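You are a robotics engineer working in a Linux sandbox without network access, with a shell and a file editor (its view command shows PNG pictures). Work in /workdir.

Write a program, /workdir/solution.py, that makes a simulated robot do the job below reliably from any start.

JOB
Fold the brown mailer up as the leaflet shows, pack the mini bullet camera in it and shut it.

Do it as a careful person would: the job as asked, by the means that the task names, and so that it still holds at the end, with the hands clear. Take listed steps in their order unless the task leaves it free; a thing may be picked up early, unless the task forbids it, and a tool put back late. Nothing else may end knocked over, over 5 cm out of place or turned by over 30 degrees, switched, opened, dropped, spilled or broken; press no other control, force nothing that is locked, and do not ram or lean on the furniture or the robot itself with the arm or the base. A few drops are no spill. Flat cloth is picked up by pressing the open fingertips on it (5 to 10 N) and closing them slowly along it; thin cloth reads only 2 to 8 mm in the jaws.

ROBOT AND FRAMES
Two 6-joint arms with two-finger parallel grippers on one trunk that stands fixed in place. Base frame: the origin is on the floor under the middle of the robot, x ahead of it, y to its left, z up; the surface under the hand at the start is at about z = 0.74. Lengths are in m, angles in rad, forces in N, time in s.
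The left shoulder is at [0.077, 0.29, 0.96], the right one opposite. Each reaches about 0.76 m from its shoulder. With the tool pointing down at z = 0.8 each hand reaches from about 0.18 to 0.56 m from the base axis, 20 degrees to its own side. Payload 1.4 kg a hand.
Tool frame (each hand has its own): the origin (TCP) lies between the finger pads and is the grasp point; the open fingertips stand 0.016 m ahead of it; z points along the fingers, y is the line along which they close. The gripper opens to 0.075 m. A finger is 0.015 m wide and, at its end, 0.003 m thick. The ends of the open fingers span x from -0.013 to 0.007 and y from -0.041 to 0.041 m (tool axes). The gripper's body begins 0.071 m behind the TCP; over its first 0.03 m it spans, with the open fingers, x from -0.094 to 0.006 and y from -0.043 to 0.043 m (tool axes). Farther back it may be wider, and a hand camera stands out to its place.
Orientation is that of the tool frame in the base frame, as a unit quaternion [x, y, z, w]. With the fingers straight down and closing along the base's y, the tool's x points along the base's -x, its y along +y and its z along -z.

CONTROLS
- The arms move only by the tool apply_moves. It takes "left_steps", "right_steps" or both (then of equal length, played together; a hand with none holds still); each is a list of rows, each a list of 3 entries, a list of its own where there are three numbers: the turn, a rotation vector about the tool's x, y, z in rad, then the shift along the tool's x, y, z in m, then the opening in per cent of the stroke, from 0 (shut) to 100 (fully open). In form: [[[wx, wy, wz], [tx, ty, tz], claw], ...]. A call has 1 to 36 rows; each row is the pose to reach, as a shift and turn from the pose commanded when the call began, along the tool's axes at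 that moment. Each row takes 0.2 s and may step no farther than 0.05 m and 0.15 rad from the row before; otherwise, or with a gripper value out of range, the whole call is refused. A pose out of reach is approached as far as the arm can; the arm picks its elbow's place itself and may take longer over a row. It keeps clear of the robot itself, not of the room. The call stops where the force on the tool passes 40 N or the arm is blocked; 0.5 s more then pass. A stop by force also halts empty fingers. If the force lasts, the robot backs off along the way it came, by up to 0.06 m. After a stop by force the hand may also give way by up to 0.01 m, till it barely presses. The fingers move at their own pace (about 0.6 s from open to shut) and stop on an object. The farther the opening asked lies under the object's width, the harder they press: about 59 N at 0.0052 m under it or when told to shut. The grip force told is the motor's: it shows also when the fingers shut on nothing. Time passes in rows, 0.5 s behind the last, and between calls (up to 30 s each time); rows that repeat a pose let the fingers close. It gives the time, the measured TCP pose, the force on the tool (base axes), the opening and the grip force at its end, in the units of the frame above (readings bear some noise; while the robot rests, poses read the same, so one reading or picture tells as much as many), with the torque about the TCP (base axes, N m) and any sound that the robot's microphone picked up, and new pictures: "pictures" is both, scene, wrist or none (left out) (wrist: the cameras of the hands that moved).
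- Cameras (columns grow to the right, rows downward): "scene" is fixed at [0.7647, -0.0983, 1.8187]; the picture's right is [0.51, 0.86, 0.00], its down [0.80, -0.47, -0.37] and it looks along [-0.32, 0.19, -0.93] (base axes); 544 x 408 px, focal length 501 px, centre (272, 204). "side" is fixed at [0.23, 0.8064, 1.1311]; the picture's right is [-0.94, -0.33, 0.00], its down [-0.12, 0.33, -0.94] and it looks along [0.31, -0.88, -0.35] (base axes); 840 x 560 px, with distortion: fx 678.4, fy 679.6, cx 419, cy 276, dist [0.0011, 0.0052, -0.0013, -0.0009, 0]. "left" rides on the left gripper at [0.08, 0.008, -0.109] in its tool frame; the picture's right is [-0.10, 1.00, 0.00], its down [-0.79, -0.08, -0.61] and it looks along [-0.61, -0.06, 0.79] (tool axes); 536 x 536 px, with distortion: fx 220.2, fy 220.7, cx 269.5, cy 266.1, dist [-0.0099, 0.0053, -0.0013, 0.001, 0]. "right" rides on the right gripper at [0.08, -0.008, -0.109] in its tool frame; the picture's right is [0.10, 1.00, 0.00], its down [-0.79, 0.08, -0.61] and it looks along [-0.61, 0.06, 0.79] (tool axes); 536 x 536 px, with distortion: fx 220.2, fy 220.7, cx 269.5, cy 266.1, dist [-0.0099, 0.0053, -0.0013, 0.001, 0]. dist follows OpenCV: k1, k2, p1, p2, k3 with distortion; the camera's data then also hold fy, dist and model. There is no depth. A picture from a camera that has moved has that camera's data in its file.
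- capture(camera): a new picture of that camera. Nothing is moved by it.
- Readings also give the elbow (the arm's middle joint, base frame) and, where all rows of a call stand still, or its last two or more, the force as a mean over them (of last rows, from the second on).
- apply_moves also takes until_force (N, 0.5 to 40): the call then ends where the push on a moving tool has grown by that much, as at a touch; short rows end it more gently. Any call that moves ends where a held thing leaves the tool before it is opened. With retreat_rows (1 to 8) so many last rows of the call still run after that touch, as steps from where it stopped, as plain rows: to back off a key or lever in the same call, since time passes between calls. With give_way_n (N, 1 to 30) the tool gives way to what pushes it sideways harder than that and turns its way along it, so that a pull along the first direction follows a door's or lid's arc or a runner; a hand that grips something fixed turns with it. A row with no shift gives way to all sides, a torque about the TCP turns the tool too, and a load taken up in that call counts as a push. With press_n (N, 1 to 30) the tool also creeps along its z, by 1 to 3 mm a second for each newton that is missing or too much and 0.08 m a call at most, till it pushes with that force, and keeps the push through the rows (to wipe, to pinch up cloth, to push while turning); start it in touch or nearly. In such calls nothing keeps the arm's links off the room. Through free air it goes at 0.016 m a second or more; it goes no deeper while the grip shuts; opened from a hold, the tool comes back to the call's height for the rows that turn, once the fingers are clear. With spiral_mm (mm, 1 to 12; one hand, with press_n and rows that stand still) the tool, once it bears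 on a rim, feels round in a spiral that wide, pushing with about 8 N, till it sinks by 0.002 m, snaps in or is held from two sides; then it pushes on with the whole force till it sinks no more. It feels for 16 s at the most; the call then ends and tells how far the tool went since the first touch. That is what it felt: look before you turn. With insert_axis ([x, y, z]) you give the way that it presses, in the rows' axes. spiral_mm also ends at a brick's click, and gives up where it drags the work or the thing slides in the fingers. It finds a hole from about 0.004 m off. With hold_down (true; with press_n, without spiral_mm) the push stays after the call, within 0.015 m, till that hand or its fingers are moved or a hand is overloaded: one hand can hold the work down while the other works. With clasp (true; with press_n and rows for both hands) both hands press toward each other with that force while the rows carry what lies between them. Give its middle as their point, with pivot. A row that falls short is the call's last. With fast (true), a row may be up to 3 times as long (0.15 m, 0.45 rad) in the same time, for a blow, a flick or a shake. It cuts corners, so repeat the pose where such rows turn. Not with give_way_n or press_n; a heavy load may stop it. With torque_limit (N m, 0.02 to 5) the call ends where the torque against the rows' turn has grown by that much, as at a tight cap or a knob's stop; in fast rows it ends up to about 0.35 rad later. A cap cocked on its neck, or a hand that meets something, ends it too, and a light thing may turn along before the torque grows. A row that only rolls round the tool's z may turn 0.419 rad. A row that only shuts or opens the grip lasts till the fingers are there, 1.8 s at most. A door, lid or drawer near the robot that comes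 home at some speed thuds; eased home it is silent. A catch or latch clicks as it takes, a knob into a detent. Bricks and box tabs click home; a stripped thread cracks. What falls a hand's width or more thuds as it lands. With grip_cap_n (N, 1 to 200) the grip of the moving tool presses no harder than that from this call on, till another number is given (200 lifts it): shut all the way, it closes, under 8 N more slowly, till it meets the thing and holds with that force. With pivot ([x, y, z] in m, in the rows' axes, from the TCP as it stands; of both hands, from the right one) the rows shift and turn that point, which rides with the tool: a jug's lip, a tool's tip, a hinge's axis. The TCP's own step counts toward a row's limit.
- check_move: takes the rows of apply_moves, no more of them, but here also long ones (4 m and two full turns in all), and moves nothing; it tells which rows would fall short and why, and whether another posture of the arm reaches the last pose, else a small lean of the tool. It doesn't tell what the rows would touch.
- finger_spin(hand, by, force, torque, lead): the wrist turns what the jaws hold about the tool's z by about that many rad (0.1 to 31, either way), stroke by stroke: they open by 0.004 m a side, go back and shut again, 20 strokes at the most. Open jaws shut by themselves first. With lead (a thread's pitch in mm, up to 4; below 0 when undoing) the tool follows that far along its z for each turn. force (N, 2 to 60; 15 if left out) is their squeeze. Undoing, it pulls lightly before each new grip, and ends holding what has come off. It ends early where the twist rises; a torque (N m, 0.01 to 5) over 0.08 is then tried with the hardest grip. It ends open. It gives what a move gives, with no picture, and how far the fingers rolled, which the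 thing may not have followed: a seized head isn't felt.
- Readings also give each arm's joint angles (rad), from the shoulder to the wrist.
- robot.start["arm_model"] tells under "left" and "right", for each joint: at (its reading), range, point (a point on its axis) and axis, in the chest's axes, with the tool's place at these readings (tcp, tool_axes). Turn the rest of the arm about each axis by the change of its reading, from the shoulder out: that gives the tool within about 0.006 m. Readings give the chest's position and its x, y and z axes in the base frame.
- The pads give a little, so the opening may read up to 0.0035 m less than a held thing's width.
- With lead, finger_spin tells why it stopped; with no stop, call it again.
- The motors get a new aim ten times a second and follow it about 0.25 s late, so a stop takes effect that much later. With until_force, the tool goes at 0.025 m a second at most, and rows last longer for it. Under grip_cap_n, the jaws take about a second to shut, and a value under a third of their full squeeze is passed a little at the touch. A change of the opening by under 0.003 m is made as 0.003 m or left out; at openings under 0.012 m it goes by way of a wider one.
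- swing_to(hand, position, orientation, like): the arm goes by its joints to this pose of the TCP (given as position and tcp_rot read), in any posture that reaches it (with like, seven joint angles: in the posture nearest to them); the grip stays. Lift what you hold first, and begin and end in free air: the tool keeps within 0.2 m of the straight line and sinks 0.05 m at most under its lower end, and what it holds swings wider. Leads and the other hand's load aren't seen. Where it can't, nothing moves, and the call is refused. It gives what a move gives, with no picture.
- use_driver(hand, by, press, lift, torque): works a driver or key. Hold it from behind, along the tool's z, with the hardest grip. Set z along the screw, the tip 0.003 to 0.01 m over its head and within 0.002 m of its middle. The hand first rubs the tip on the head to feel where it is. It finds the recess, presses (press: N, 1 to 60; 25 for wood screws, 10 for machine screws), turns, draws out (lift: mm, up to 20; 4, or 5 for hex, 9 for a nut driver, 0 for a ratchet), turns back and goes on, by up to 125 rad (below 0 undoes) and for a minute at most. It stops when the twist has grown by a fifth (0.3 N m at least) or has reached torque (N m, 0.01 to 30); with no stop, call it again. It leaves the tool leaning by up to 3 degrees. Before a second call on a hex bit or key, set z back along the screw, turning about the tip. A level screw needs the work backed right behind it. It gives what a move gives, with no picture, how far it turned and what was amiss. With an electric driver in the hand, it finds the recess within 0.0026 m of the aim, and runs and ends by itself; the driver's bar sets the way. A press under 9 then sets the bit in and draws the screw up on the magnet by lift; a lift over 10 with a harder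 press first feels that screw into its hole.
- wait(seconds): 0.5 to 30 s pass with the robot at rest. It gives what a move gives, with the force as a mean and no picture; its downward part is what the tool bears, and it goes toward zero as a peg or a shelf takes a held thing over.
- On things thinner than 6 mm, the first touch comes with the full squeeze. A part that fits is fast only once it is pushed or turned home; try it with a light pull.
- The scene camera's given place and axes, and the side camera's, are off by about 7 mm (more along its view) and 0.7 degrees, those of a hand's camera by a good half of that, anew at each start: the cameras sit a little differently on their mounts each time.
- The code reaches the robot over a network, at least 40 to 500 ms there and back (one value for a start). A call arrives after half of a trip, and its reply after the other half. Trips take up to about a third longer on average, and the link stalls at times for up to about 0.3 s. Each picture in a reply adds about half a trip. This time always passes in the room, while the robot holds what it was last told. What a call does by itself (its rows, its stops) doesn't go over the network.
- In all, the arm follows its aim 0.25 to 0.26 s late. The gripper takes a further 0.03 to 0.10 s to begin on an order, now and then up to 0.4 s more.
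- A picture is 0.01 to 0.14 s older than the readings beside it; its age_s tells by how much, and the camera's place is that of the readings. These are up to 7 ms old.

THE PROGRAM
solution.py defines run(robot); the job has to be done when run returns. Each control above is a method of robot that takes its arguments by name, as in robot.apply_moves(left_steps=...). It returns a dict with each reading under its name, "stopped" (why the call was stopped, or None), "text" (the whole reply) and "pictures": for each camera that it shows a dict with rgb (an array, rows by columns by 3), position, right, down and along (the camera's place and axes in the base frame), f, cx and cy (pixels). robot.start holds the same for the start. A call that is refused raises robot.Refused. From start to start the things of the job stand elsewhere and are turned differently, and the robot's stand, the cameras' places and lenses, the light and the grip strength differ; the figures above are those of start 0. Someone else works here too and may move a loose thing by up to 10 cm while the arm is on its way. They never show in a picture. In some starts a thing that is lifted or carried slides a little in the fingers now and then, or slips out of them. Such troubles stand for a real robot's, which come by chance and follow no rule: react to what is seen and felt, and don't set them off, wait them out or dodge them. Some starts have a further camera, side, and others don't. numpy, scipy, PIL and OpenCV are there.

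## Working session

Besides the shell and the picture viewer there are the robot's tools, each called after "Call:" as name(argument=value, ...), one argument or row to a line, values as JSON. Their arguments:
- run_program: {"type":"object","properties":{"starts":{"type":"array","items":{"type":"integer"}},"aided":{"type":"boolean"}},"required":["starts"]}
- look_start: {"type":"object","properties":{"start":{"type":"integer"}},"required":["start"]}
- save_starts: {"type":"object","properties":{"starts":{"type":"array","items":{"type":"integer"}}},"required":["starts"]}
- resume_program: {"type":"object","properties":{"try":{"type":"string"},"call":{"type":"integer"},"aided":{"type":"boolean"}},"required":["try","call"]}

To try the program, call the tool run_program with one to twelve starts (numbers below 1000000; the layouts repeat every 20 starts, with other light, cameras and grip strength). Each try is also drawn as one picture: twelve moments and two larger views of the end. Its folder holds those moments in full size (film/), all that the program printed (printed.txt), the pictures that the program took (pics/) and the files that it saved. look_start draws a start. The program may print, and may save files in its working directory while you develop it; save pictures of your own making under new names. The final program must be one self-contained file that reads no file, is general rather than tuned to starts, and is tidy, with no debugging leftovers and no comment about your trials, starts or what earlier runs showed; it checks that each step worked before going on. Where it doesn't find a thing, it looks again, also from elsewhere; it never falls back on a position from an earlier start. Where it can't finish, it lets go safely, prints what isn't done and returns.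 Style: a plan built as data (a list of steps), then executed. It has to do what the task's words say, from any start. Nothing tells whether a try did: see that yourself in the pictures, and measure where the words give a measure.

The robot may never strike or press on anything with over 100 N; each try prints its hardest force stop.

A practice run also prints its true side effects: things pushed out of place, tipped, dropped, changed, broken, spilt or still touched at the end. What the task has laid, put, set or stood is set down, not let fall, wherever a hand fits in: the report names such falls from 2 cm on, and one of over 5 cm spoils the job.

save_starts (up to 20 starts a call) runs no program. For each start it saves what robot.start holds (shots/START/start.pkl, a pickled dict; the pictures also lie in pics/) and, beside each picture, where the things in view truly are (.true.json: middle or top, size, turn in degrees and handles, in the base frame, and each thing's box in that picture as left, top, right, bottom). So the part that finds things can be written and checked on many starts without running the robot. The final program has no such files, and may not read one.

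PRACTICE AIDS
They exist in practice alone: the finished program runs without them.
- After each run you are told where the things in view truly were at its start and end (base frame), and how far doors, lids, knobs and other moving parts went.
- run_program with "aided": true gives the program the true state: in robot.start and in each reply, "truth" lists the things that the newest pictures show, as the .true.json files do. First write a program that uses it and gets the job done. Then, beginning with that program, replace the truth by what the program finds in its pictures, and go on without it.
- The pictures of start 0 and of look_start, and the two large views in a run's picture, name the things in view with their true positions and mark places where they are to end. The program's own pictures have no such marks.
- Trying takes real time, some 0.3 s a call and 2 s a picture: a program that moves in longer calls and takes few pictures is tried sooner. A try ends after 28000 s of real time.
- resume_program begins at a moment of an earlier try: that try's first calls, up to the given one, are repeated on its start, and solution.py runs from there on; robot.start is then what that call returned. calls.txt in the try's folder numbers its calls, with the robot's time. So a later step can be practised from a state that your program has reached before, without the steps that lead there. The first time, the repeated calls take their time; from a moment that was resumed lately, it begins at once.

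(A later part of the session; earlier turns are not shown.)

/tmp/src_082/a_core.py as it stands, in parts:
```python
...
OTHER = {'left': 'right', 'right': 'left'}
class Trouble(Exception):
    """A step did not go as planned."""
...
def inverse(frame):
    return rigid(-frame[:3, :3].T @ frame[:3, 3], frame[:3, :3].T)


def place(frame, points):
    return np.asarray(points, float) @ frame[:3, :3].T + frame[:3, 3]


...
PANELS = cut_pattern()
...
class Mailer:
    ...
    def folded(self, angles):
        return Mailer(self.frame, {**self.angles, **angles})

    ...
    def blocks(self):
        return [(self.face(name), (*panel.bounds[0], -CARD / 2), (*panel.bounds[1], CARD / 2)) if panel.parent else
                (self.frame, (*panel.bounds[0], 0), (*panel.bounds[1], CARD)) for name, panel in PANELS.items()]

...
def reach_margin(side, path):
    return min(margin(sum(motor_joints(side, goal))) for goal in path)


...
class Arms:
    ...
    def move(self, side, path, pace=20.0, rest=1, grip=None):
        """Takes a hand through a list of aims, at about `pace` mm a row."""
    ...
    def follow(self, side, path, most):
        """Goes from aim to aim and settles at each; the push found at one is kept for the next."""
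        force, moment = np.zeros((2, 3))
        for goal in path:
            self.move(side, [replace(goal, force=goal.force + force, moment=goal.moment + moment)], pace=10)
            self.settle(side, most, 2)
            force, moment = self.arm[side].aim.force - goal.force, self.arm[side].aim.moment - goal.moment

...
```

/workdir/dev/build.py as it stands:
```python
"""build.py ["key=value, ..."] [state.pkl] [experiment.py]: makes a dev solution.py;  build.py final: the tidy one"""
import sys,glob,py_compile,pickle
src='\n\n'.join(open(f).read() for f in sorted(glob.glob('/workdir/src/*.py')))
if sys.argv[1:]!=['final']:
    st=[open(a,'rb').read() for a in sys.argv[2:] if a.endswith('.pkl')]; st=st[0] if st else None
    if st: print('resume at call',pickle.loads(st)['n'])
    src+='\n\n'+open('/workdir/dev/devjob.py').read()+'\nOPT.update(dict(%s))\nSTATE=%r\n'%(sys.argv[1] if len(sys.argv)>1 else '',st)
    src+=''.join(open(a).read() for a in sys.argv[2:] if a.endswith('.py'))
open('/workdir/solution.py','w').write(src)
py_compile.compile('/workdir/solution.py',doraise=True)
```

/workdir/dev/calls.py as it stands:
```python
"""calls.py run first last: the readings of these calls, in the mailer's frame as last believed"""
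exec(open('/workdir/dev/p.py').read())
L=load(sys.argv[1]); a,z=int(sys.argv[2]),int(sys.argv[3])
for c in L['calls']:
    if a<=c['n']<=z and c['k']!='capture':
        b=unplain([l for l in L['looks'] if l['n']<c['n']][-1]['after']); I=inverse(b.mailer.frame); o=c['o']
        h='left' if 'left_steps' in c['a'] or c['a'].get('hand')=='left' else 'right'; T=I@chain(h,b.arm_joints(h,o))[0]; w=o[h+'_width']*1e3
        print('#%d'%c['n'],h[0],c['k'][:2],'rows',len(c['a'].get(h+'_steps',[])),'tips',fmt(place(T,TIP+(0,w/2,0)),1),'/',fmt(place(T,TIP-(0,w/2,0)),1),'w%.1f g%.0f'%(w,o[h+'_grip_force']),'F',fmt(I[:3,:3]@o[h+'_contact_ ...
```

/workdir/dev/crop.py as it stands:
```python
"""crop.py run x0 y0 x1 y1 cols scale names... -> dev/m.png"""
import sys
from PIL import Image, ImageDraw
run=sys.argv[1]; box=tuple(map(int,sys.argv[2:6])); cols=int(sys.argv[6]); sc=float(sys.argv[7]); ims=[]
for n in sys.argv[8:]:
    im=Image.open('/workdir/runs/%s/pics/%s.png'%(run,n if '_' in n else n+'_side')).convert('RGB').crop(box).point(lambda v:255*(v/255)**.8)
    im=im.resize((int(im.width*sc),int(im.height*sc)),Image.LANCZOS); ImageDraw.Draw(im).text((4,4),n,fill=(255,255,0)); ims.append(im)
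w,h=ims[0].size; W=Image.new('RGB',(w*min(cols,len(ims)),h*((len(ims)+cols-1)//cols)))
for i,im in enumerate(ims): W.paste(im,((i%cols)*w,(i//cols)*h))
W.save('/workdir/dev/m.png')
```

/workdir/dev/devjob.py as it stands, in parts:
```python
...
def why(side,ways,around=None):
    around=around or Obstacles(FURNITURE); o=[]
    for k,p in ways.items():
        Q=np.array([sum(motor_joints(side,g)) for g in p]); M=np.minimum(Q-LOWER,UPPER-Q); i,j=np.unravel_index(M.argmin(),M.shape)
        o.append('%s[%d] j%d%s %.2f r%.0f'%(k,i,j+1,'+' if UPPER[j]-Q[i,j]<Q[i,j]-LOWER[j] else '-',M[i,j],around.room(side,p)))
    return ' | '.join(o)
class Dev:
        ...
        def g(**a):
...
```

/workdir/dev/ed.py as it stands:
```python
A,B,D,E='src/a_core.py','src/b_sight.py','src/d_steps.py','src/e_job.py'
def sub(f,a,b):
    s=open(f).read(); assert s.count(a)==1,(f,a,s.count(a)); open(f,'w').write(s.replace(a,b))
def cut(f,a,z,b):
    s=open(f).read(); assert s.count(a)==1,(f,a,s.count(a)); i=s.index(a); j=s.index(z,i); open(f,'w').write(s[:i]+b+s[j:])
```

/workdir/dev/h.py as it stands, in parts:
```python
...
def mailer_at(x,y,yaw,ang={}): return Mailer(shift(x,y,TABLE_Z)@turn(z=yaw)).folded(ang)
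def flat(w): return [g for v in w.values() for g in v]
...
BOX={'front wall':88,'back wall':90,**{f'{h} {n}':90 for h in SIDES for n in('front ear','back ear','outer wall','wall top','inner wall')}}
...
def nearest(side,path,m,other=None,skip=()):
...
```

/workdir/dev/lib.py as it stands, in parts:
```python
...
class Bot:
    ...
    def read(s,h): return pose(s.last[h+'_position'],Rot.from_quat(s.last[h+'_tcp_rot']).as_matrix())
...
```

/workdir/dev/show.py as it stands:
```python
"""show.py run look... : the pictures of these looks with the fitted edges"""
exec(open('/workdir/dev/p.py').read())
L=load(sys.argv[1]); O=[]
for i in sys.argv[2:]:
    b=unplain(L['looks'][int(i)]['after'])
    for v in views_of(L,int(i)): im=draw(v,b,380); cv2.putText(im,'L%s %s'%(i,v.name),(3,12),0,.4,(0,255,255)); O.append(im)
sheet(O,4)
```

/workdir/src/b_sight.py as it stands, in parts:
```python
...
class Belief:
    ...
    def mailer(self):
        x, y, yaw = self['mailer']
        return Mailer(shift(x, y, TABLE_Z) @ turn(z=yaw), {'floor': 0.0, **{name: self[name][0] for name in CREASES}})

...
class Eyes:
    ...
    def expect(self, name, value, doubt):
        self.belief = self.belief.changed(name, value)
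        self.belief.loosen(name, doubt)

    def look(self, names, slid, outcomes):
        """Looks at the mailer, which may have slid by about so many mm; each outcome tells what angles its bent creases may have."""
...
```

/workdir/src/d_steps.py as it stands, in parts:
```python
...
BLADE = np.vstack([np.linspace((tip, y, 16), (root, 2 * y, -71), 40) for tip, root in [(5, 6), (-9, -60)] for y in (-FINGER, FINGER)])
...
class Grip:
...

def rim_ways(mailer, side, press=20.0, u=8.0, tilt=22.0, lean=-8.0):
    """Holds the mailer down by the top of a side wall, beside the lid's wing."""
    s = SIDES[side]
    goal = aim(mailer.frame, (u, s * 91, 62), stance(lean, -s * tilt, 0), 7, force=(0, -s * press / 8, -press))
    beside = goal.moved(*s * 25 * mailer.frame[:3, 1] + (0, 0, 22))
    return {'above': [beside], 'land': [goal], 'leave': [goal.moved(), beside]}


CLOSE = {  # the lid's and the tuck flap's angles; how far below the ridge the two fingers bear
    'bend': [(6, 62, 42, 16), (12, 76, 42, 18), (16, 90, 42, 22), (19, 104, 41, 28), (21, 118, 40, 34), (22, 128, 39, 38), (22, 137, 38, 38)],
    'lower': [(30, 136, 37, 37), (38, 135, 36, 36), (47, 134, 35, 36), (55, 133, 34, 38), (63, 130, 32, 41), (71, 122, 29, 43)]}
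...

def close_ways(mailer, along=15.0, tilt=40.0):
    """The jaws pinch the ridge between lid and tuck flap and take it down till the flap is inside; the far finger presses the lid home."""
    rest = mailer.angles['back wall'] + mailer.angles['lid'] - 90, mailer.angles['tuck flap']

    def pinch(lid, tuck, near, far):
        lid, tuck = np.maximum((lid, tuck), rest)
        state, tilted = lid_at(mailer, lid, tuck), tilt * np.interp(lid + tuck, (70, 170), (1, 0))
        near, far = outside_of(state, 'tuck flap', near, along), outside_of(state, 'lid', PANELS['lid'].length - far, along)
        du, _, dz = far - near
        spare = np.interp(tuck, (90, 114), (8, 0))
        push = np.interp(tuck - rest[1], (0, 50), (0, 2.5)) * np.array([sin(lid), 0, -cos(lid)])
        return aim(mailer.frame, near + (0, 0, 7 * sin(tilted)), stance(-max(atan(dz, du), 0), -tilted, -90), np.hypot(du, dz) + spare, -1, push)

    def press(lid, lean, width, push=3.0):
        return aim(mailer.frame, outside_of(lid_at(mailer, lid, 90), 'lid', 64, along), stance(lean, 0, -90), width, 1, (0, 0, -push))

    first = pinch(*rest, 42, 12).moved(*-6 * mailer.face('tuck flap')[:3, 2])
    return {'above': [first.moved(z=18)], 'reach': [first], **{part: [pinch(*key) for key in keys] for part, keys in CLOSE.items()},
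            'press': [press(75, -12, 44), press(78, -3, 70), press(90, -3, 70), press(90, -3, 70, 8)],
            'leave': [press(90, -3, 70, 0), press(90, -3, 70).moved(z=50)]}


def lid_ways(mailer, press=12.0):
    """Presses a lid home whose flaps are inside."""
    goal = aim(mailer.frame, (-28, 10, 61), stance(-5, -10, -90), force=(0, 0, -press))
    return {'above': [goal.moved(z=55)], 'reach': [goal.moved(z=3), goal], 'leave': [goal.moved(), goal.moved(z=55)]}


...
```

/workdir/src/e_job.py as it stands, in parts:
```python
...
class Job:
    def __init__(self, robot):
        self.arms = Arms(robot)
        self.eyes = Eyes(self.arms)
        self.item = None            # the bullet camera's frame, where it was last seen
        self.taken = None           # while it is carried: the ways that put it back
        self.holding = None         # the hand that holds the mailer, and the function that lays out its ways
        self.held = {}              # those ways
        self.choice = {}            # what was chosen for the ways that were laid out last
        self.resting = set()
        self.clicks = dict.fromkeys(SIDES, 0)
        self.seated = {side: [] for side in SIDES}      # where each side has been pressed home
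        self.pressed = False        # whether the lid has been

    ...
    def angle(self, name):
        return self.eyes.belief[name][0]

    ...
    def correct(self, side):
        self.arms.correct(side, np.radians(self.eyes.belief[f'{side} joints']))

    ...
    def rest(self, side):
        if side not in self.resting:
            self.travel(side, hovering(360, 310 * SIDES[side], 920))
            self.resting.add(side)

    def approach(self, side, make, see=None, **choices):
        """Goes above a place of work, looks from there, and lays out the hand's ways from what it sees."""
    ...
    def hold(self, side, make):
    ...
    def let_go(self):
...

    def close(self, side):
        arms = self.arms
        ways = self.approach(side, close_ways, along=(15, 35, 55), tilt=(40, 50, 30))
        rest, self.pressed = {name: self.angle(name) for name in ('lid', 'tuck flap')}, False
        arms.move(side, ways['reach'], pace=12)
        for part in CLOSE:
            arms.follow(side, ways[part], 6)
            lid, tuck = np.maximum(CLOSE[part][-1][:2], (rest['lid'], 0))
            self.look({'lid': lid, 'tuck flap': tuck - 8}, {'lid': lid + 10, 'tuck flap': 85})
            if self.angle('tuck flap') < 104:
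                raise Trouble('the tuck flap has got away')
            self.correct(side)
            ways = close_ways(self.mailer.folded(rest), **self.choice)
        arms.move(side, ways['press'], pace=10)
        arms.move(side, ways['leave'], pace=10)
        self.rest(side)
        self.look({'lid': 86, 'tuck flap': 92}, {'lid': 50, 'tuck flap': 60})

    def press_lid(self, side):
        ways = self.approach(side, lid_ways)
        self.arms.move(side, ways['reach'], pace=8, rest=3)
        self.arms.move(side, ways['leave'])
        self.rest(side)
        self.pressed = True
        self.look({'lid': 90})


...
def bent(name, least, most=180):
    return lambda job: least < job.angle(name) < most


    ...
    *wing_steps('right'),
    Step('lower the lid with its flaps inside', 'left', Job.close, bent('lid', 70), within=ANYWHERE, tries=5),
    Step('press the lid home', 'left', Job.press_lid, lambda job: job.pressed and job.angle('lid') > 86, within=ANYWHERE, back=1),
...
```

View /workdir/dev/m.png

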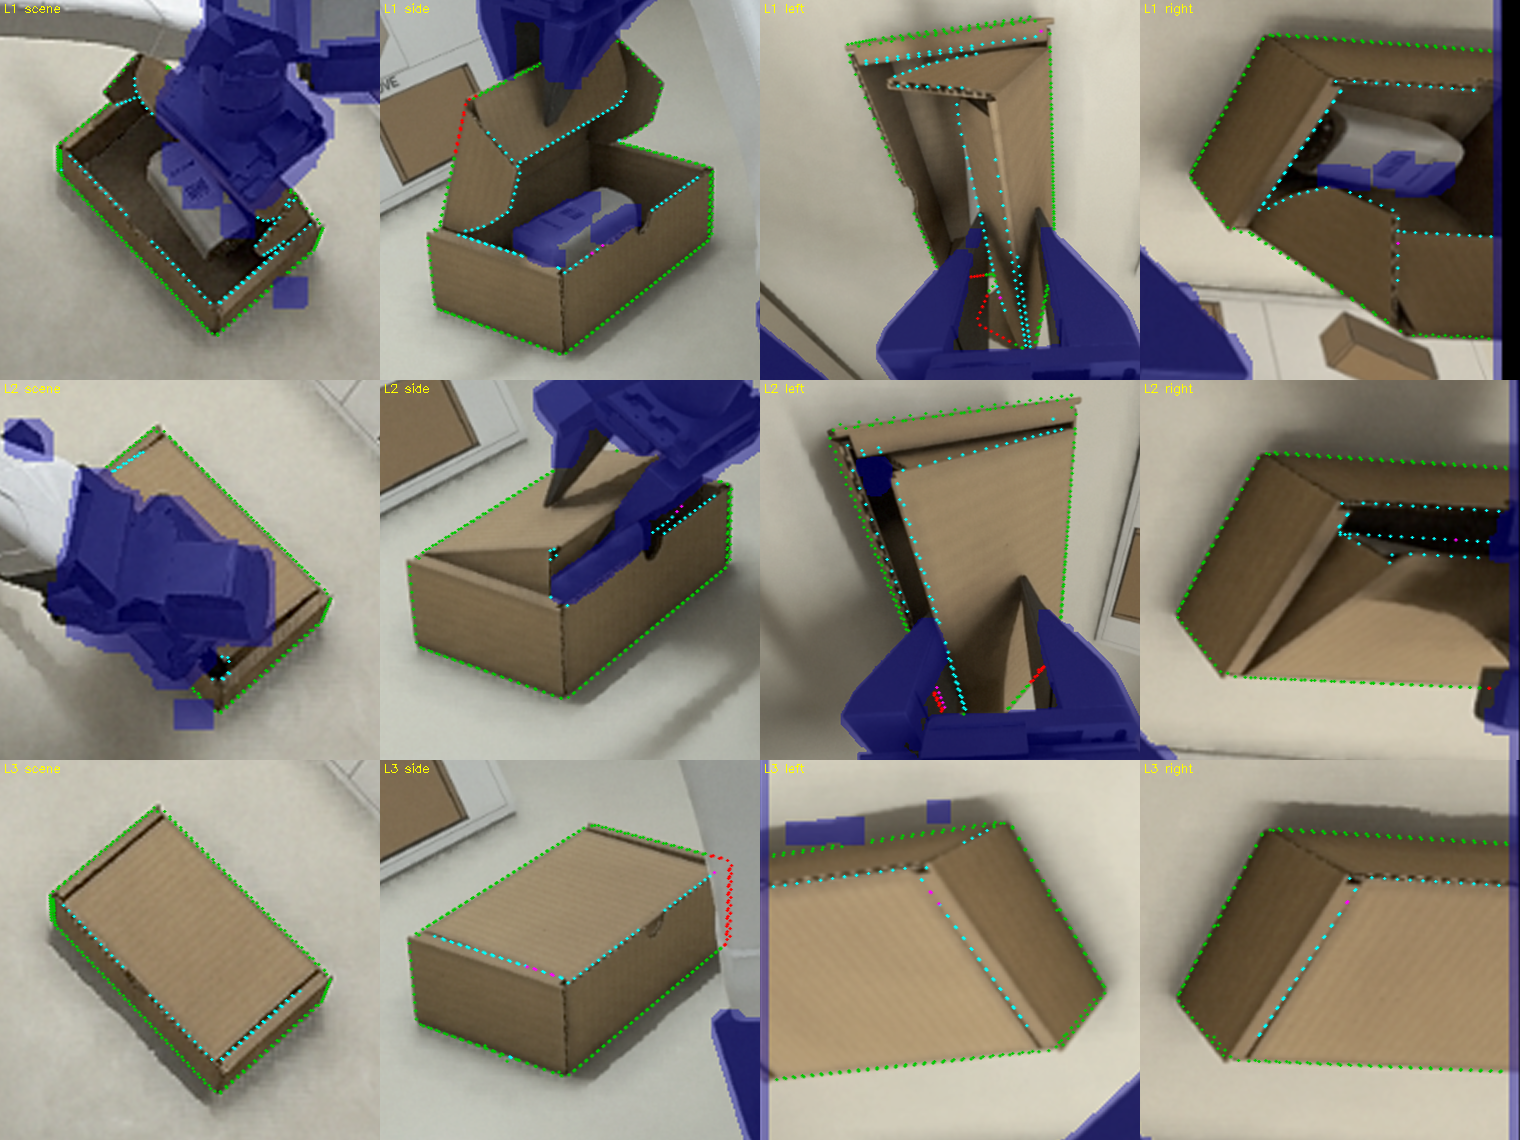

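```bash
cd /workdir && python3 dev/calls.py 085s47 548 645
```

```text
#548 l ap rows 1 tips 96.8 13.9 221.0 / 36.5 13.8 220.8 w60.3 g0 F -6 1 -2 
#549 l ap rows 3 tips 94.6 15.2 199.8 / 34.4 15.1 200.2 w60.3 g0 F 4 -1 0 
#550 l ap rows 5 tips 70.7 16.3 186.2 / 10.4 16.5 185.1 w60.3 g0 F 4 -1 2 
#551 l ap rows 3 tips 66.9 16.8 183.6 / 6.6 16.3 183.5 w60.3 g0 F 1 0 0 
#552 l ap rows 2 tips 66.0 15.4 184.3 / 5.7 15.4 184.2 w60.3 g0 F 0 0 -1 
#553 l ap rows 4 tips 51.2 15.8 168.2 / -9.1 14.9 168.1 w60.3 g0 F 1 1 1 
#554 l ap rows 3 tips 44.1 16.3 157.0 / -13.0 14.7 156.6 w57.2 g0 F -2 2 3 
#555 l ap rows 3 tips 40.9 15.5 152.6 / -16.3 14.3 153.2 w57.2 g0 F 0 1 3 
#556 l ap rows 3 tips 28.1 15.4 137.9 / -21.1 14.4 139.2 w49.3 g0 F -1 2 4 
#557 l ap rows 2 tips 30.0 16.3 137.1 / -19.3 15.2 138.2 w49.3 g0 F -2 1 4 
#558 l ap rows 2 tips 31.7 16.0 138.1 / -17.6 15.5 138.9 w49.3 g1 F -2 0 3 
#559 l ap rows 3 tips 27.7 13.9 130.6 / -13.0 14.0 131.0 w40.7 g1 F -4 2 3 
#560 l ap rows 2 tips 28.5 14.0 128.7 / -12.2 14.1 129.0 w40.7 g1 F 1 -1 5 
#561 l ap rows 2 tips 30.4 15.8 126.2 / -10.3 15.7 126.2 w40.7 g1 F -1 0 5 
#562 l ap rows 3 tips 31.0 13.8 124.6 / -4.2 14.0 124.2 w35.2 g1 F -3 2 3 
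#563 l ap rows 2 tips 32.0 14.0 123.0 / 2.7 14.2 122.3 w29.3 g2 F -3 2 3 
#564 l ap rows 2 tips 32.7 15.3 123.2 / 3.2 15.4 122.7 w29.5 g2 F -3 2 2 
#565 l ap rows 2 tips 32.3 15.2 122.9 / 2.8 15.2 122.4 w29.5 g2 F -1 0 4 
#570 l ap rows 3 tips 32.8 12.3 123.6 / 3.8 12.3 118.3 w29.5 g2 F 4 -1 2 
#571 l ap rows 3 tips 31.6 12.0 123.2 / 2.5 11.9 117.9 w29.5 g2 F 4 -2 2 
#572 l ap rows 2 tips 22.5 14.1 120.9 / -6.7 14.0 116.4 w29.5 g3 F 0 3 3 
#573 l ap rows 3 tips 17.1 14.6 120.2 / -11.1 14.2 111.4 w29.5 g2 F 4 -2 2 
#574 l ap rows 2 tips 15.6 14.6 119.6 / -12.7 14.4 111.2 w29.5 g2 F -1 3 2 
#575 l ap rows 2 tips 15.5 14.5 119.3 / -12.8 14.4 111.0 w29.5 g2 F -1 1 3 
#576 l ap rows 3 tips 12.6 14.7 116.0 / -14.2 14.4 103.7 w29.5 g3 F 3 -2 4 
#577 l ap rows 2 tips 11.4 14.5 113.7 / -15.4 14.3 101.5 w29.5 g2 F 1 0 4 
#578 l ap rows 2 tips 10.7 14.4 113.0 / -16.4 14.2 100.9 w29.7 g4 F 1 4 4 
#579 l ap rows 3 tips 8.2 14.1 107.2 / -19.3 13.9 93.2 w30.8 g3 F 2 -1 4 
#580 l ap rows 2 tips 5.2 14.3 105.4 / -22.4 14.1 91.6 w30.8 g4 F 4 -1 5 
#581 l ap rows 2 tips 4.6 14.6 104.0 / -23.2 14.4 90.3 w31.0 g5 F 2 0 6 
#582 l ap rows 3 tips 4.7 13.5 97.4 / -26.4 13.3 82.4 w34.5 g3 F 1 0 7 
#583 l ap rows 2 tips 4.1 13.7 95.9 / -27.2 13.5 80.8 w34.8 g4 F 1 0 7 
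#584 l ap rows 2 tips 4.1 13.7 95.9 / -27.2 13.5 80.8 w34.8 g3 F 0 1 7 
#585 l ap rows 3 tips 4.9 13.3 91.2 / -29.5 13.1 74.2 w38.3 g4 F 1 1 9 
#586 l ap rows 2 tips 4.5 13.2 90.4 / -30.1 12.8 73.4 w38.5 g3 F 0 1 8 
#587 l ap rows 2 tips 4.4 13.5 89.4 / -30.0 13.3 72.4 w38.3 g4 F 0 3 8 
#592 l ap rows 12 tips 8.0 8.9 70.6 / -63.0 9.5 61.6 w71.5 g2 F 1 -1 9 
#593 l ap rows 8 tips -7.5 17.8 110.9 / -78.5 18.1 107.0 w71.1 g0 F 0 1 -1 
#594 l ap rows 21 tips -48.0 325.9 163.9 / -44.0 251.9 163.6 w74.1 g0 F 2 1 1 
#599 l ap rows 17 tips 11.0 16.6 164.4 / -42.4 16.6 152.1 w54.8 g0 F 3 -1 -1 
#600 l sw rows 0 tips 10.6 15.8 164.3 / -42.8 16.0 152.1 w54.8 g0 F 1 0 -2 
#604 l ap rows 1 tips 9.1 16.3 163.2 / -44.4 16.5 151.1 w54.8 g0 F 2 0 -1 
#605 l ap rows 3 tips 10.1 15.2 147.5 / -43.2 15.4 135.1 w54.8 g0 F 0 -1 2 
#606 l ap rows 3 tips 12.8 17.6 135.9 / -41.4 17.7 128.1 w54.8 g0 F -3 0 1 
#607 l ap rows 3 tips 17.0 14.2 139.8 / -37.2 14.2 131.5 w54.8 g0 F -2 1 -0 
#608 l ap rows 2 tips 17.6 15.6 138.8 / -36.8 15.5 132.6 w54.8 g1 F -2 1 -1 
#609 l ap rows 2 tips 16.8 14.9 135.8 / -37.6 14.9 129.8 w54.8 g0 F -2 0 1 
#610 l ap rows 2 tips 19.5 15.3 132.5 / -38.0 15.0 129.1 w57.6 g0 F -5 1 -1 
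#611 l ap rows 3 tips 18.2 14.4 127.5 / -30.2 14.8 121.5 w48.8 g0 F -2 2 1 
#612 l ap rows 3 tips 16.9 14.6 120.1 / -23.6 15.5 114.3 w40.9 g0 F -1 1 1 
#613 l ap rows 3 tips 22.9 14.2 117.6 / -11.9 15.5 112.6 w35.2 g1 F -2 2 1 
#614 l ap rows 2 tips 22.0 13.9 117.1 / -12.9 14.1 112.3 w35.2 g1 F -1 3 1 
#615 l ap rows 2 tips 22.0 13.9 117.5 / -12.9 13.9 112.5 w35.2 g2 F 4 -2 1 
#616 l ap rows 3 tips 21.7 13.7 115.7 / -8.1 13.7 110.1 w30.4 g1 F -3 3 1 
#617 l ap rows 2 tips 21.4 13.7 116.0 / -8.5 13.8 110.3 w30.4 g1 F 0 0 1 
#622 l ap rows 3 tips 17.9 14.1 116.0 / -12.1 14.1 110.9 w30.4 g1 F -4 1 2 
#623 l ap rows 2 tips 21.1 14.5 117.0 / -8.5 14.5 111.6 w30.1 g1 F 0 0 0 
#624 l ap rows 3 tips 17.0 14.2 112.9 / -11.9 14.1 104.6 w30.1 g0 F 2 -2 2 
#625 l ap rows 2 tips 16.9 13.8 113.8 / -12.3 13.9 105.3 w30.4 g1 F -1 1 -0 
#626 l ap rows 2 tips 16.4 13.8 115.0 / -12.8 13.9 106.5 w30.4 g1 F -1 0 -1 
#627 l ap rows 3 tips 10.2 14.2 109.8 / -17.4 14.1 97.8 w30.1 g1 F 2 -2 0 
#628 l ap rows 2 tips 9.5 13.9 109.8 / -18.4 13.8 97.8 w30.4 g2 F 3 -1 0 
#629 l ap rows 2 tips 7.5 13.9 107.8 / -20.5 13.9 96.0 w30.4 g1 F 0 1 0 
#630 l ap rows 3 tips 3.7 14.2 103.1 / -23.6 14.1 89.9 w30.4 g2 F 2 -1 0 
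#631 l ap rows 3 tips 2.8 15.6 100.4 / -24.5 15.4 87.1 w30.4 g1 F -1 -1 1 
#632 l ap rows 2 tips 2.2 15.4 100.3 / -25.2 15.3 87.2 w30.4 g2 F -1 2 0 
#633 l ap rows 3 tips 0.3 14.4 93.7 / -30.7 14.3 79.0 w34.3 g1 F 0 1 2 
#634 l ap rows 2 tips -0.5 14.3 88.5 / -31.7 14.4 74.2 w34.3 g0 F -1 2 2 
#635 l ap rows 3 tips 0.4 13.4 83.3 / -36.5 13.3 66.2 w40.7 g1 F 0 1 3 
#636 l ap rows 2 tips -0.4 13.2 81.0 / -37.4 13.0 64.0 w40.7 g2 F -1 3 2 
#637 l ap rows 2 tips -1.0 13.1 81.9 / -38.2 13.1 65.2 w40.7 g0 F 2 -1 -0 
#642 l ap rows 11 tips -9.0 13.5 57.1 / -78.4 13.6 53.3 w69.5 g0 F 3 -2 11 
#643 l ap rows 9 tips -10.7 15.2 109.3 / -80.1 15.6 106.1 w69.5 g0 F 0 1 -1 
#644 l ap rows 19 tips -79.0 293.0 164.3 / -73.2 220.6 164.4 w72.6 g0 F 2 1 0 
```

```bash
cd /workdir && cat > /tmp/t.py <<'E'
exec(open('/workdir/dev/h.py').read())
m0=mailer_at(425,20,-2,{**BOX,'lid':-3,'tuck flap':48,'left lid wing':87,'right lid wing':86})
def fingers_room(g,m):
    # the blades with their outer taper, against the lid parts
    P=np.vstack([place(g.tool,BLADE*(1,0,1)+np.c_[np.zeros(len(BLADE)),s*(g.width/2+np.interp(-BLADE[:,2],(-16,30,71),(3,9,20))),np.zeros(len(BLADE))]) for s in(-1,1)]); R=[]
    for n,(F,lo,hi) in zip(PANELS,m.blocks()):
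        if n in('lid','tuck flap','right lid wing'): p=place(inverse(F),P); R.append(np.linalg.norm(p-np.clip(p,lo,hi),axis=1).min())
    return round(min(R),1)
for along in(15,0,-15):
  W=close_ways(m0,along=along); print('along',along,why('left',W))
  for u,tilt,lean in[(8,22,-8),(8,28,-8),(-15,22,-15),(-15,26,-20),(-25,22,-25),(0,25,-15)]:
    r=rim_ways(m0,'right',u=u,tilt=tilt,lean=lean); g=r['land'][0]; o=[]
    for (lid,tf,*_),a in list(zip(CLOSE['bend']+CLOSE['lower'],W['bend']+W['lower']))[6::2]+[((90,90),W['press'][-1])]:
        m=m0.folded({'lid':lid-4,'tuck flap':tf})
        o.append((nearest('right',[g],m,skip=[n for n in PANELS if n not in('lid','tuck flap','right lid wing')])[0],fingers_room(g,m),nearest('right',flat(r),m,('left',a),skip=list(PANELS)+['table','stand'])[0]))
    print('  ',u,tilt,lean,'%.2f'%reach_margin('right',flat(r)),' '.join('%d/%.0f/%d'%x for x in o))
E
python3 /tmp/t.py
```

```text
along 15 above[0] j4+ 0.31 r234 | reach[0] j4+ 0.39 r225 | bend[6] j4+ 0.31 r207 | lower[0] j4+ 0.52 r137 | press[1] j4+ 0.60 r142 | leave[1] j4+ 0.48 r142
   8 22 -8 0.94 10/0/15 12/0/9 36/0/14 62/0/10 86/2/1
   8 28 -8 1.01 17/0/27 19/0/18 39/0/23 64/1/19 87/2/11
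   -15 22 -15 1.04 16/2/13 17/0/-4 28/0/-5 50/0/-4 83/1/-12
   -15 26 -20 0.91 22/3/21 23/0/0 32/0/1 50/0/0 81/2/-5
   -25 22 -25 0.81 25/8/13 27/1/-18 36/0/-15 49/0/-13 73/1/-20
   0 25 -15 1.08 14/0/19 19/0/9 29/0/7 54/0/6 84/2/2
along 0 above[0] j4+ 0.31 r230 | reach[0] j4+ 0.40 r225 | bend[6] j4+ 0.27 r200 | lower[0] j4+ 0.49 r137 | press[1] j4+ 0.57 r142 | leave[1] j4+ 0.45 r142
   8 22 -8 0.94 10/0/3 12/0/-2 36/0/5 62/0/1 86/2/-11
   8 28 -8 1.01 17/0/16 19/0/8 39/0/12 64/1/8 87/2/-3
   -15 22 -15 1.04 16/2/0 17/0/-14 28/0/-17 50/0/-16 83/1/-26
   -15 26 -20 0.91 22/3/10 23/0/-13 32/0/-12 50/0/-14 81/2/-18
   -25 22 -25 0.81 25/8/4 27/1/-32 36/0/-27 49/0/-27 73/1/-34
   0 25 -15 1.08 14/0/6 19/0/-1 29/0/-3 54/0/-8 84/2/-13
along -15 above[0] j4+ 0.31 r226 | reach[0] j4+ 0.40 r225 | bend[6] j4+ 0.22 r189 | lower[0] j4+ 0.45 r137 | press[1] j4+ 0.53 r142 | leave[1] j4+ 0.42 r142
   8 22 -8 0.94 10/0/-7 12/0/-18 36/0/0 62/0/-5 86/2/-21
   8 28 -8 1.01 17/0/8 19/0/-1 39/0/5 64/1/-1 87/2/-14
   -15 22 -15 1.04 16/2/-11 17/0/-22 28/0/-22 50/0/-27 83/1/-39
   -15 26 -20 0.91 22/3/3 23/0/-24 32/0/-23 50/0/-27 81/2/-33
   -25 22 -25 0.81 25/8/-3 27/1/-44 36/0/-37 49/0/-41 73/1/-46
   0 25 -15 1.08 14/0/-7 19/0/-6 29/0/-9 54/0/-19 84/2/-28
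```

```bash
cd /workdir && cat > /tmp/e.py <<'E'
exec(open('/workdir/dev/ed.py').read())
cut(E,"    def close(self, side):","    def press_lid",'''    def close(self, side):
        arms, other = self.arms, OTHER[side]
        ways = self.approach(side, close_ways, along=(28, 45), tilt=(40, 50, 30))
        choice, rest, self.pressed = self.choice, {name: self.angle(name) for name in ('lid', 'tuck flap')}, False
        arms.move(side, ways['reach'], pace=12)
        for part, keys in CLOSE.items():
            lid, tuck = max(keys[-1][0], rest['lid']), keys[-1][1]
            arms.follow(side, ways[part], 6)
            self.look({'lid': lid, 'tuck flap': tuck}, {'lid': lid + 10, 'tuck flap': 80})
            if self.angle('lid') < lid - 14 or self.angle('tuck flap') < 96:
                raise Trouble('the tuck flap has got away')
            if not self.holding:
                self.hold(other, rim_ways)
            self.correct(side)
            ways = close_ways(self.mailer.folded(rest), **choice)
        arms.move(side, ways['press'], pace=10)
        arms.move(side, ways['leave'], pace=10)
        self.eyes.expect('lid', 85, 5)
        self.let_go()
        self.rest(other)
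        self.look({'lid': 86, 'tuck flap': 92}, {'lid': 50, 'tuck flap': 60})

''')
sub(D,"press=20.0, u=8.0, tilt=22.0, lean=-8.0)","press=20.0, u=6.0, tilt=24.0, lean=-9.0)")
sub(D,"def close_ways(mailer, along=15.0, tilt=40.0):","def close_ways(mailer, along, tilt):")
sub(E,"Job.close, bent('lid', 70), within","Job.close, lambda job: job.angle('lid') > 64 and job.angle('tuck flap') > 70, within")
E
python3 /tmp/e.py; python3 dev/show.py 085s47 6 7 9;  python3 dev/build.py "oracle=False,first=24,last=25" runs/082_start47/state_24_539.pkl
```

```text
resume at call 539
```

View /workdir/dev/m.png

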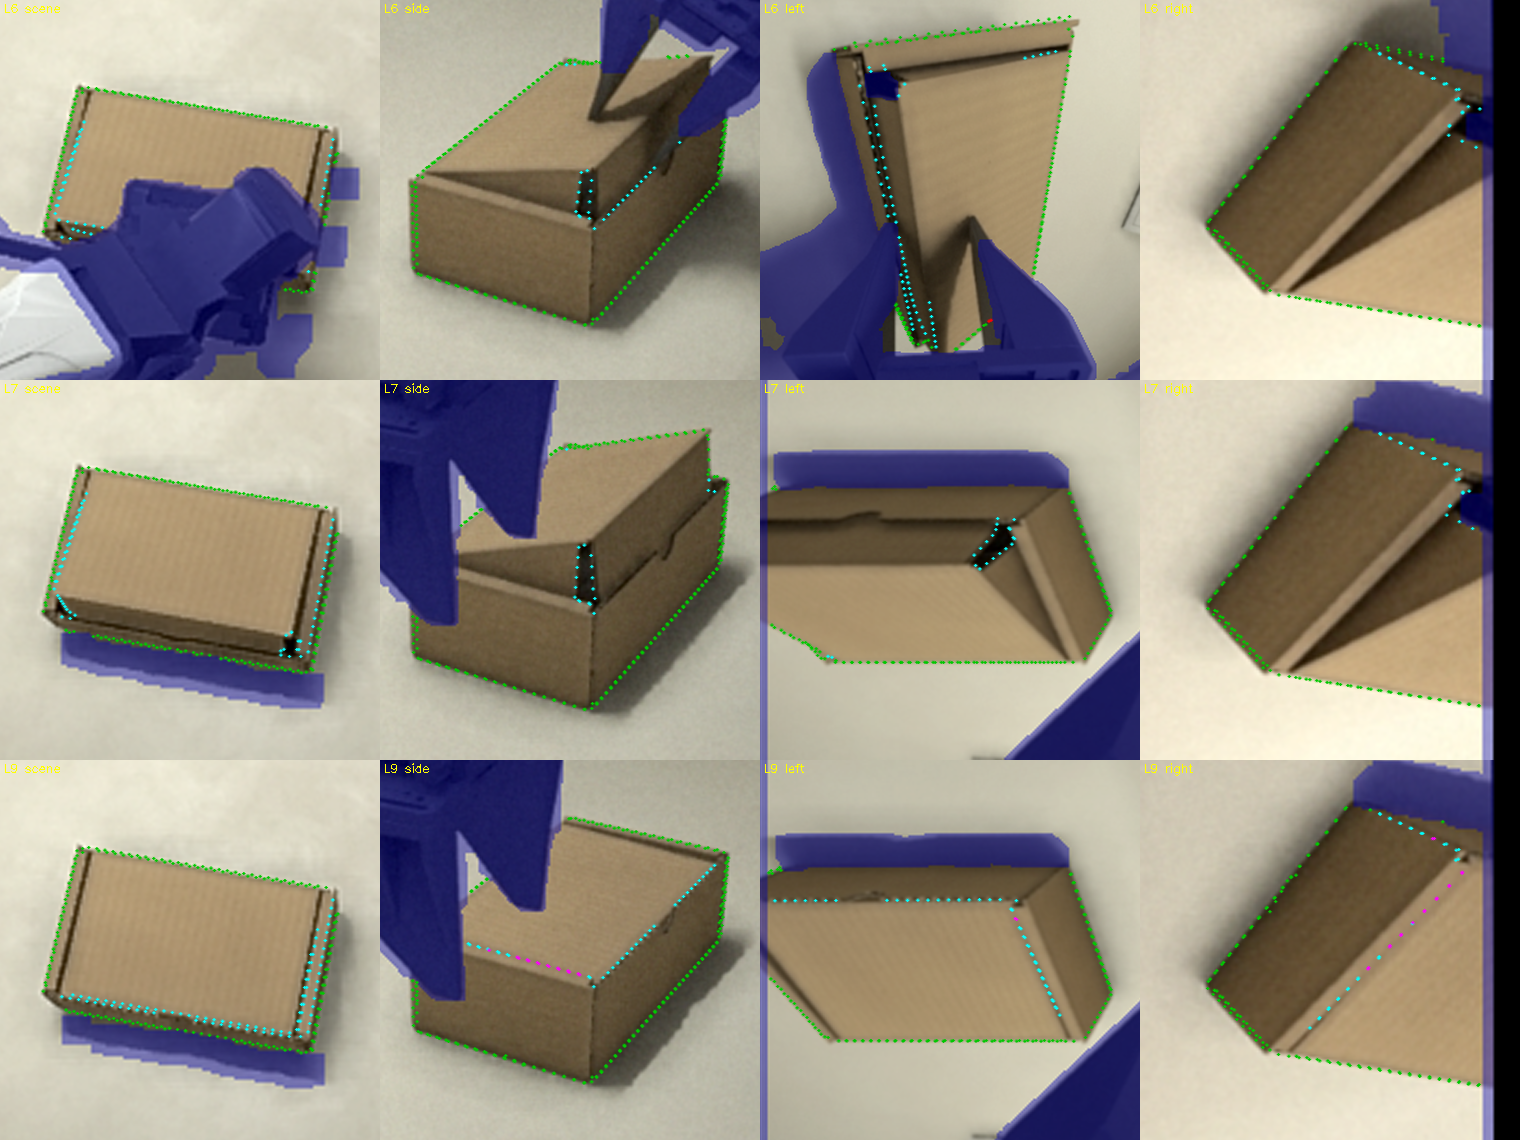

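Call:
resume_program(
  try="082_start47",
  call=539,
  aided=true,
)

```text
start 47: the program ran to its end; ended at 946 s after 89 calls; force stops 0; side effects: none; picture: runs/086_start47/film.png
truly, at the start (base frame, m): brown mailer middle [0.422, 0.157, 0.741], turned -58.0 degrees; mini bullet camera middle [0.467, -0.106, 0.761], turned 98.0 degrees; brown mailer inside top [0.426, 0.159, 0.743], turned -58.0 degrees; brown mailer left front ear middle [0.293, 0.21, 0.741], turned to -0.0 degrees (shut 90.0, open 0.0); brown mailer left outer wall middle [0.358, 0.261, 0.741], turned to -0.0 degrees (shut 90.0, open 0.0); brown mailer left wall top middle [0.341, 0.288, 0.741], turned to 0.0 degrees (shut 90.0, open 0.0); brown mailer left inner wall middle [0.324, 0.315, 0.741], turned to 0.0 degrees (shut 90.0, open 0.0); brown mailer front wall middle [0.352, 0.113, 0.741], turned to 0.0 degrees (shut 90.0, open 0.0); brown mailer left back ear middle [0.432, 0.296, 0.741], turned to 0.0 degrees (shut 90.0, open 0.0); brown mailer back wall middle [0.493, 0.201, 0.741], turned to -0.0 degrees (shut 90.0, open 0.0); brown mailer left lid wing middle [0.508, 0.331, 0.741], turned to 0.0 degrees (shut 90.0, open 0.0); brown mailer right front ear middle [0.413, 0.017, 0.741], turned to -0.0 degrees (shut 90.0, open 0.0); brown mailer lid middle [0.562, 0.243, 0.741], turned to -0.0 degrees (shut 90.0, open 0.0); brown mailer right outer wall middle [0.487, 0.053, 0.741], turned to -0.0 degrees (shut 90.0, open 0.0); brown mailer right back ear middle [0.551, 0.103, 0.741], turned to 0.0 degrees (shut 90.0, open 0.0); brown mailer right wall top middle [0.504, 0.025, 0.741], turned to 0.0 degrees (shut 90.0, open 0.0)
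truly, at the end (base frame, m): brown mailer left wall top middle [0.415, 0.114, 0.8], turned to 82.6 degrees (shut 90.0, open 0.0); brown mailer left outer wall middle [0.415, 0.118, 0.771], turned to 89.6 degrees (shut 90.0, open 0.0); brown mailer left inner wall middle [0.415, 0.111, 0.772], turned to 96.6 degrees (shut 90.0, open 0.0); brown mailer left lid wing middle [0.415, 0.107, 0.776], turned to 89.0 degrees (shut 90.0, open 0.0); brown mailer right wall top middle [0.405, -0.066, 0.799], turned to 93.1 degrees (shut 90.0, open 0.0); brown mailer right outer wall middle [0.405, -0.069, 0.771], turned to 89.5 degrees (shut 90.0, open 0.0); brown mailer right inner wall middle [0.405, -0.062, 0.771], turned to 86.3 degrees (shut 90.0, open 0.0); brown mailer right lid wing middle [0.406, -0.058, 0.776], turned to 88.7 degrees (shut 90.0, open 0.0); brown mailer lid middle [0.41, 0.024, 0.797], turned to 91.2 degrees (shut 90.0, open 0.0); brown mailer front wall middle [0.355, 0.027, 0.77], turned to 89.2 degrees (shut 90.0, open 0.0); brown mailer tuck flap middle [0.359, 0.027, 0.769], turned to 89.3 degrees (shut 90.0, open 0.0); brown mailer back wall middle [0.463, 0.021, 0.771], turned to 91.3 degrees (shut 90.0, open 0.0)
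truly, parts that move: brown mailer left front ear turns from 90 (shut) to 0 (open) degrees: -0 at the start, -0 to 89.5 on the way, 89.5 at the end; brown mailer left outer wall turns from 90 (shut) to 0 (open) degrees: -0 at the start, -0 to 89.6 on the way, 89.6 at the end; brown mailer left wall top turns from 90 (shut) to 0 (open) degrees: 0 at the start, 0 to 83.8 on the way, 82.6 at the end; brown mailer left inner wall turns from 90 (shut) to 0 (open) degrees: 0 at the start, 0 to 96.6 on the way, 96.6 at the end; brown mailer front wall turns from 90 (shut) to 0 (open) degrees: 0 at the start, 0 to 89.5 on the way, 89.2 at the end; brown mailer left back ear turns from 90 (shut) to 0 (open) degrees: 0 at the start, 0 to 0 on the way, 0 at the end; brown mailer back wall turns from 90 (shut) to 0 (open) degrees: -0 at the start, -0 to 91.3 on the way, 91.3 at the end; brown mailer left lid wing turns from 90 (shut) to 0 (open) degrees: 0 at the start, 0 to 89 on the way, 89 at the end
left []
```

```bash
cd /workdir && cut -c1-170 runs/086_start47/dev.txt
```

```text
S24 #539 lower the lid with its flaps inside
  L0 #547 ssl q0.99 0s | fw=89 bw=90 l=-3 tf=48 lfe=90 lbe=90 low=90 lwt=83 liw=97 llw=85 rfe=90 rbe=90 row=90 rwt=86 riw=94 rlw=85 @411 22 -4 | d -4 -6 -1 lwt+3 
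  L1 #572 sslr q0.98 2s | l=20 tf=140 @412 22 -4 | d -4 -6 -1 l+3 lwt+3 
  L2 #576 ssr q0.97 0s |  @412 22 -4 | d -4 -6 -2 l+3 lwt+3 
  L3 #583 ssl q0.97 0s | rwt=89 riw=91 @412 22 -4 | d -4 -7 -2 l+3 lwt+3 rwt-3 riw+3 
  L4 #605 sslr q0.94 3s | l=75 tf=127 llw=89 rwt=94 riw=86 rlw=88 @410 23 -3 | d -5 -6 -1 tf+4 lwt+3 llw-4 rwt-8 riw+8 rlw-6 
  L5 #615 sslr q0.98 3s | l=79 tf=99 @410 24 -3 | d -5 -7 -1 tf+12 lwt+3 llw-4 rwt-7 riw+8 rlw-6 
S25 #615 press the lid home
  L6 #619 ssl q0.98 0s |  @410 24 -3 | d -5 -6 -1 tf+12 lwt+3 llw-4 rwt-7 rlw-7 
  L7 #628 sslr q0.98 1s | l=91 tf=89 @410 24 -3 | d -5 -6 -1 l+11 tf+21 lwt+3 llw-7 rwt-7 riw+8 rlw-8 
END []
```

```bash
cd /workdir && cat > /tmp/e.py <<'E'
exec(open('/workdir/dev/ed.py').read())
sub(E,"self.pressed = False        # whether the lid has been","self.pressed = 0            # how often the lid has been")
sub(E,"for name in ('lid', 'tuck flap')}, False","for name in ('lid', 'tuck flap')}, 0")
sub(E,"ways = self.approach(side, lid_ways)","ways = self.approach(side, partial(lid_ways, press=13 + 6 * self.pressed))")
sub(E,"self.pressed = True","self.pressed += 1")
sub(D,"def lid_ways(mailer, press=12.0):","def lid_ways(mailer, press):")
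sub(D,"(-28, 10, 61)","(-32, 10, 61)")
E
python3 /tmp/e.py
python3 dev/dry.py 2 8 9 13; python3 dev/build.py "oracle=False"
```

```text
2 [] rows 2285 pics 161 5s | S17:0.98/5
8 [] rows 2299 pics 161 5s | S17:0.98/5
9 [] rows 2272 pics 161 5s | S17:0.98/5
13 [] rows 2281 pics 161 5s | S17:0.98/5
```

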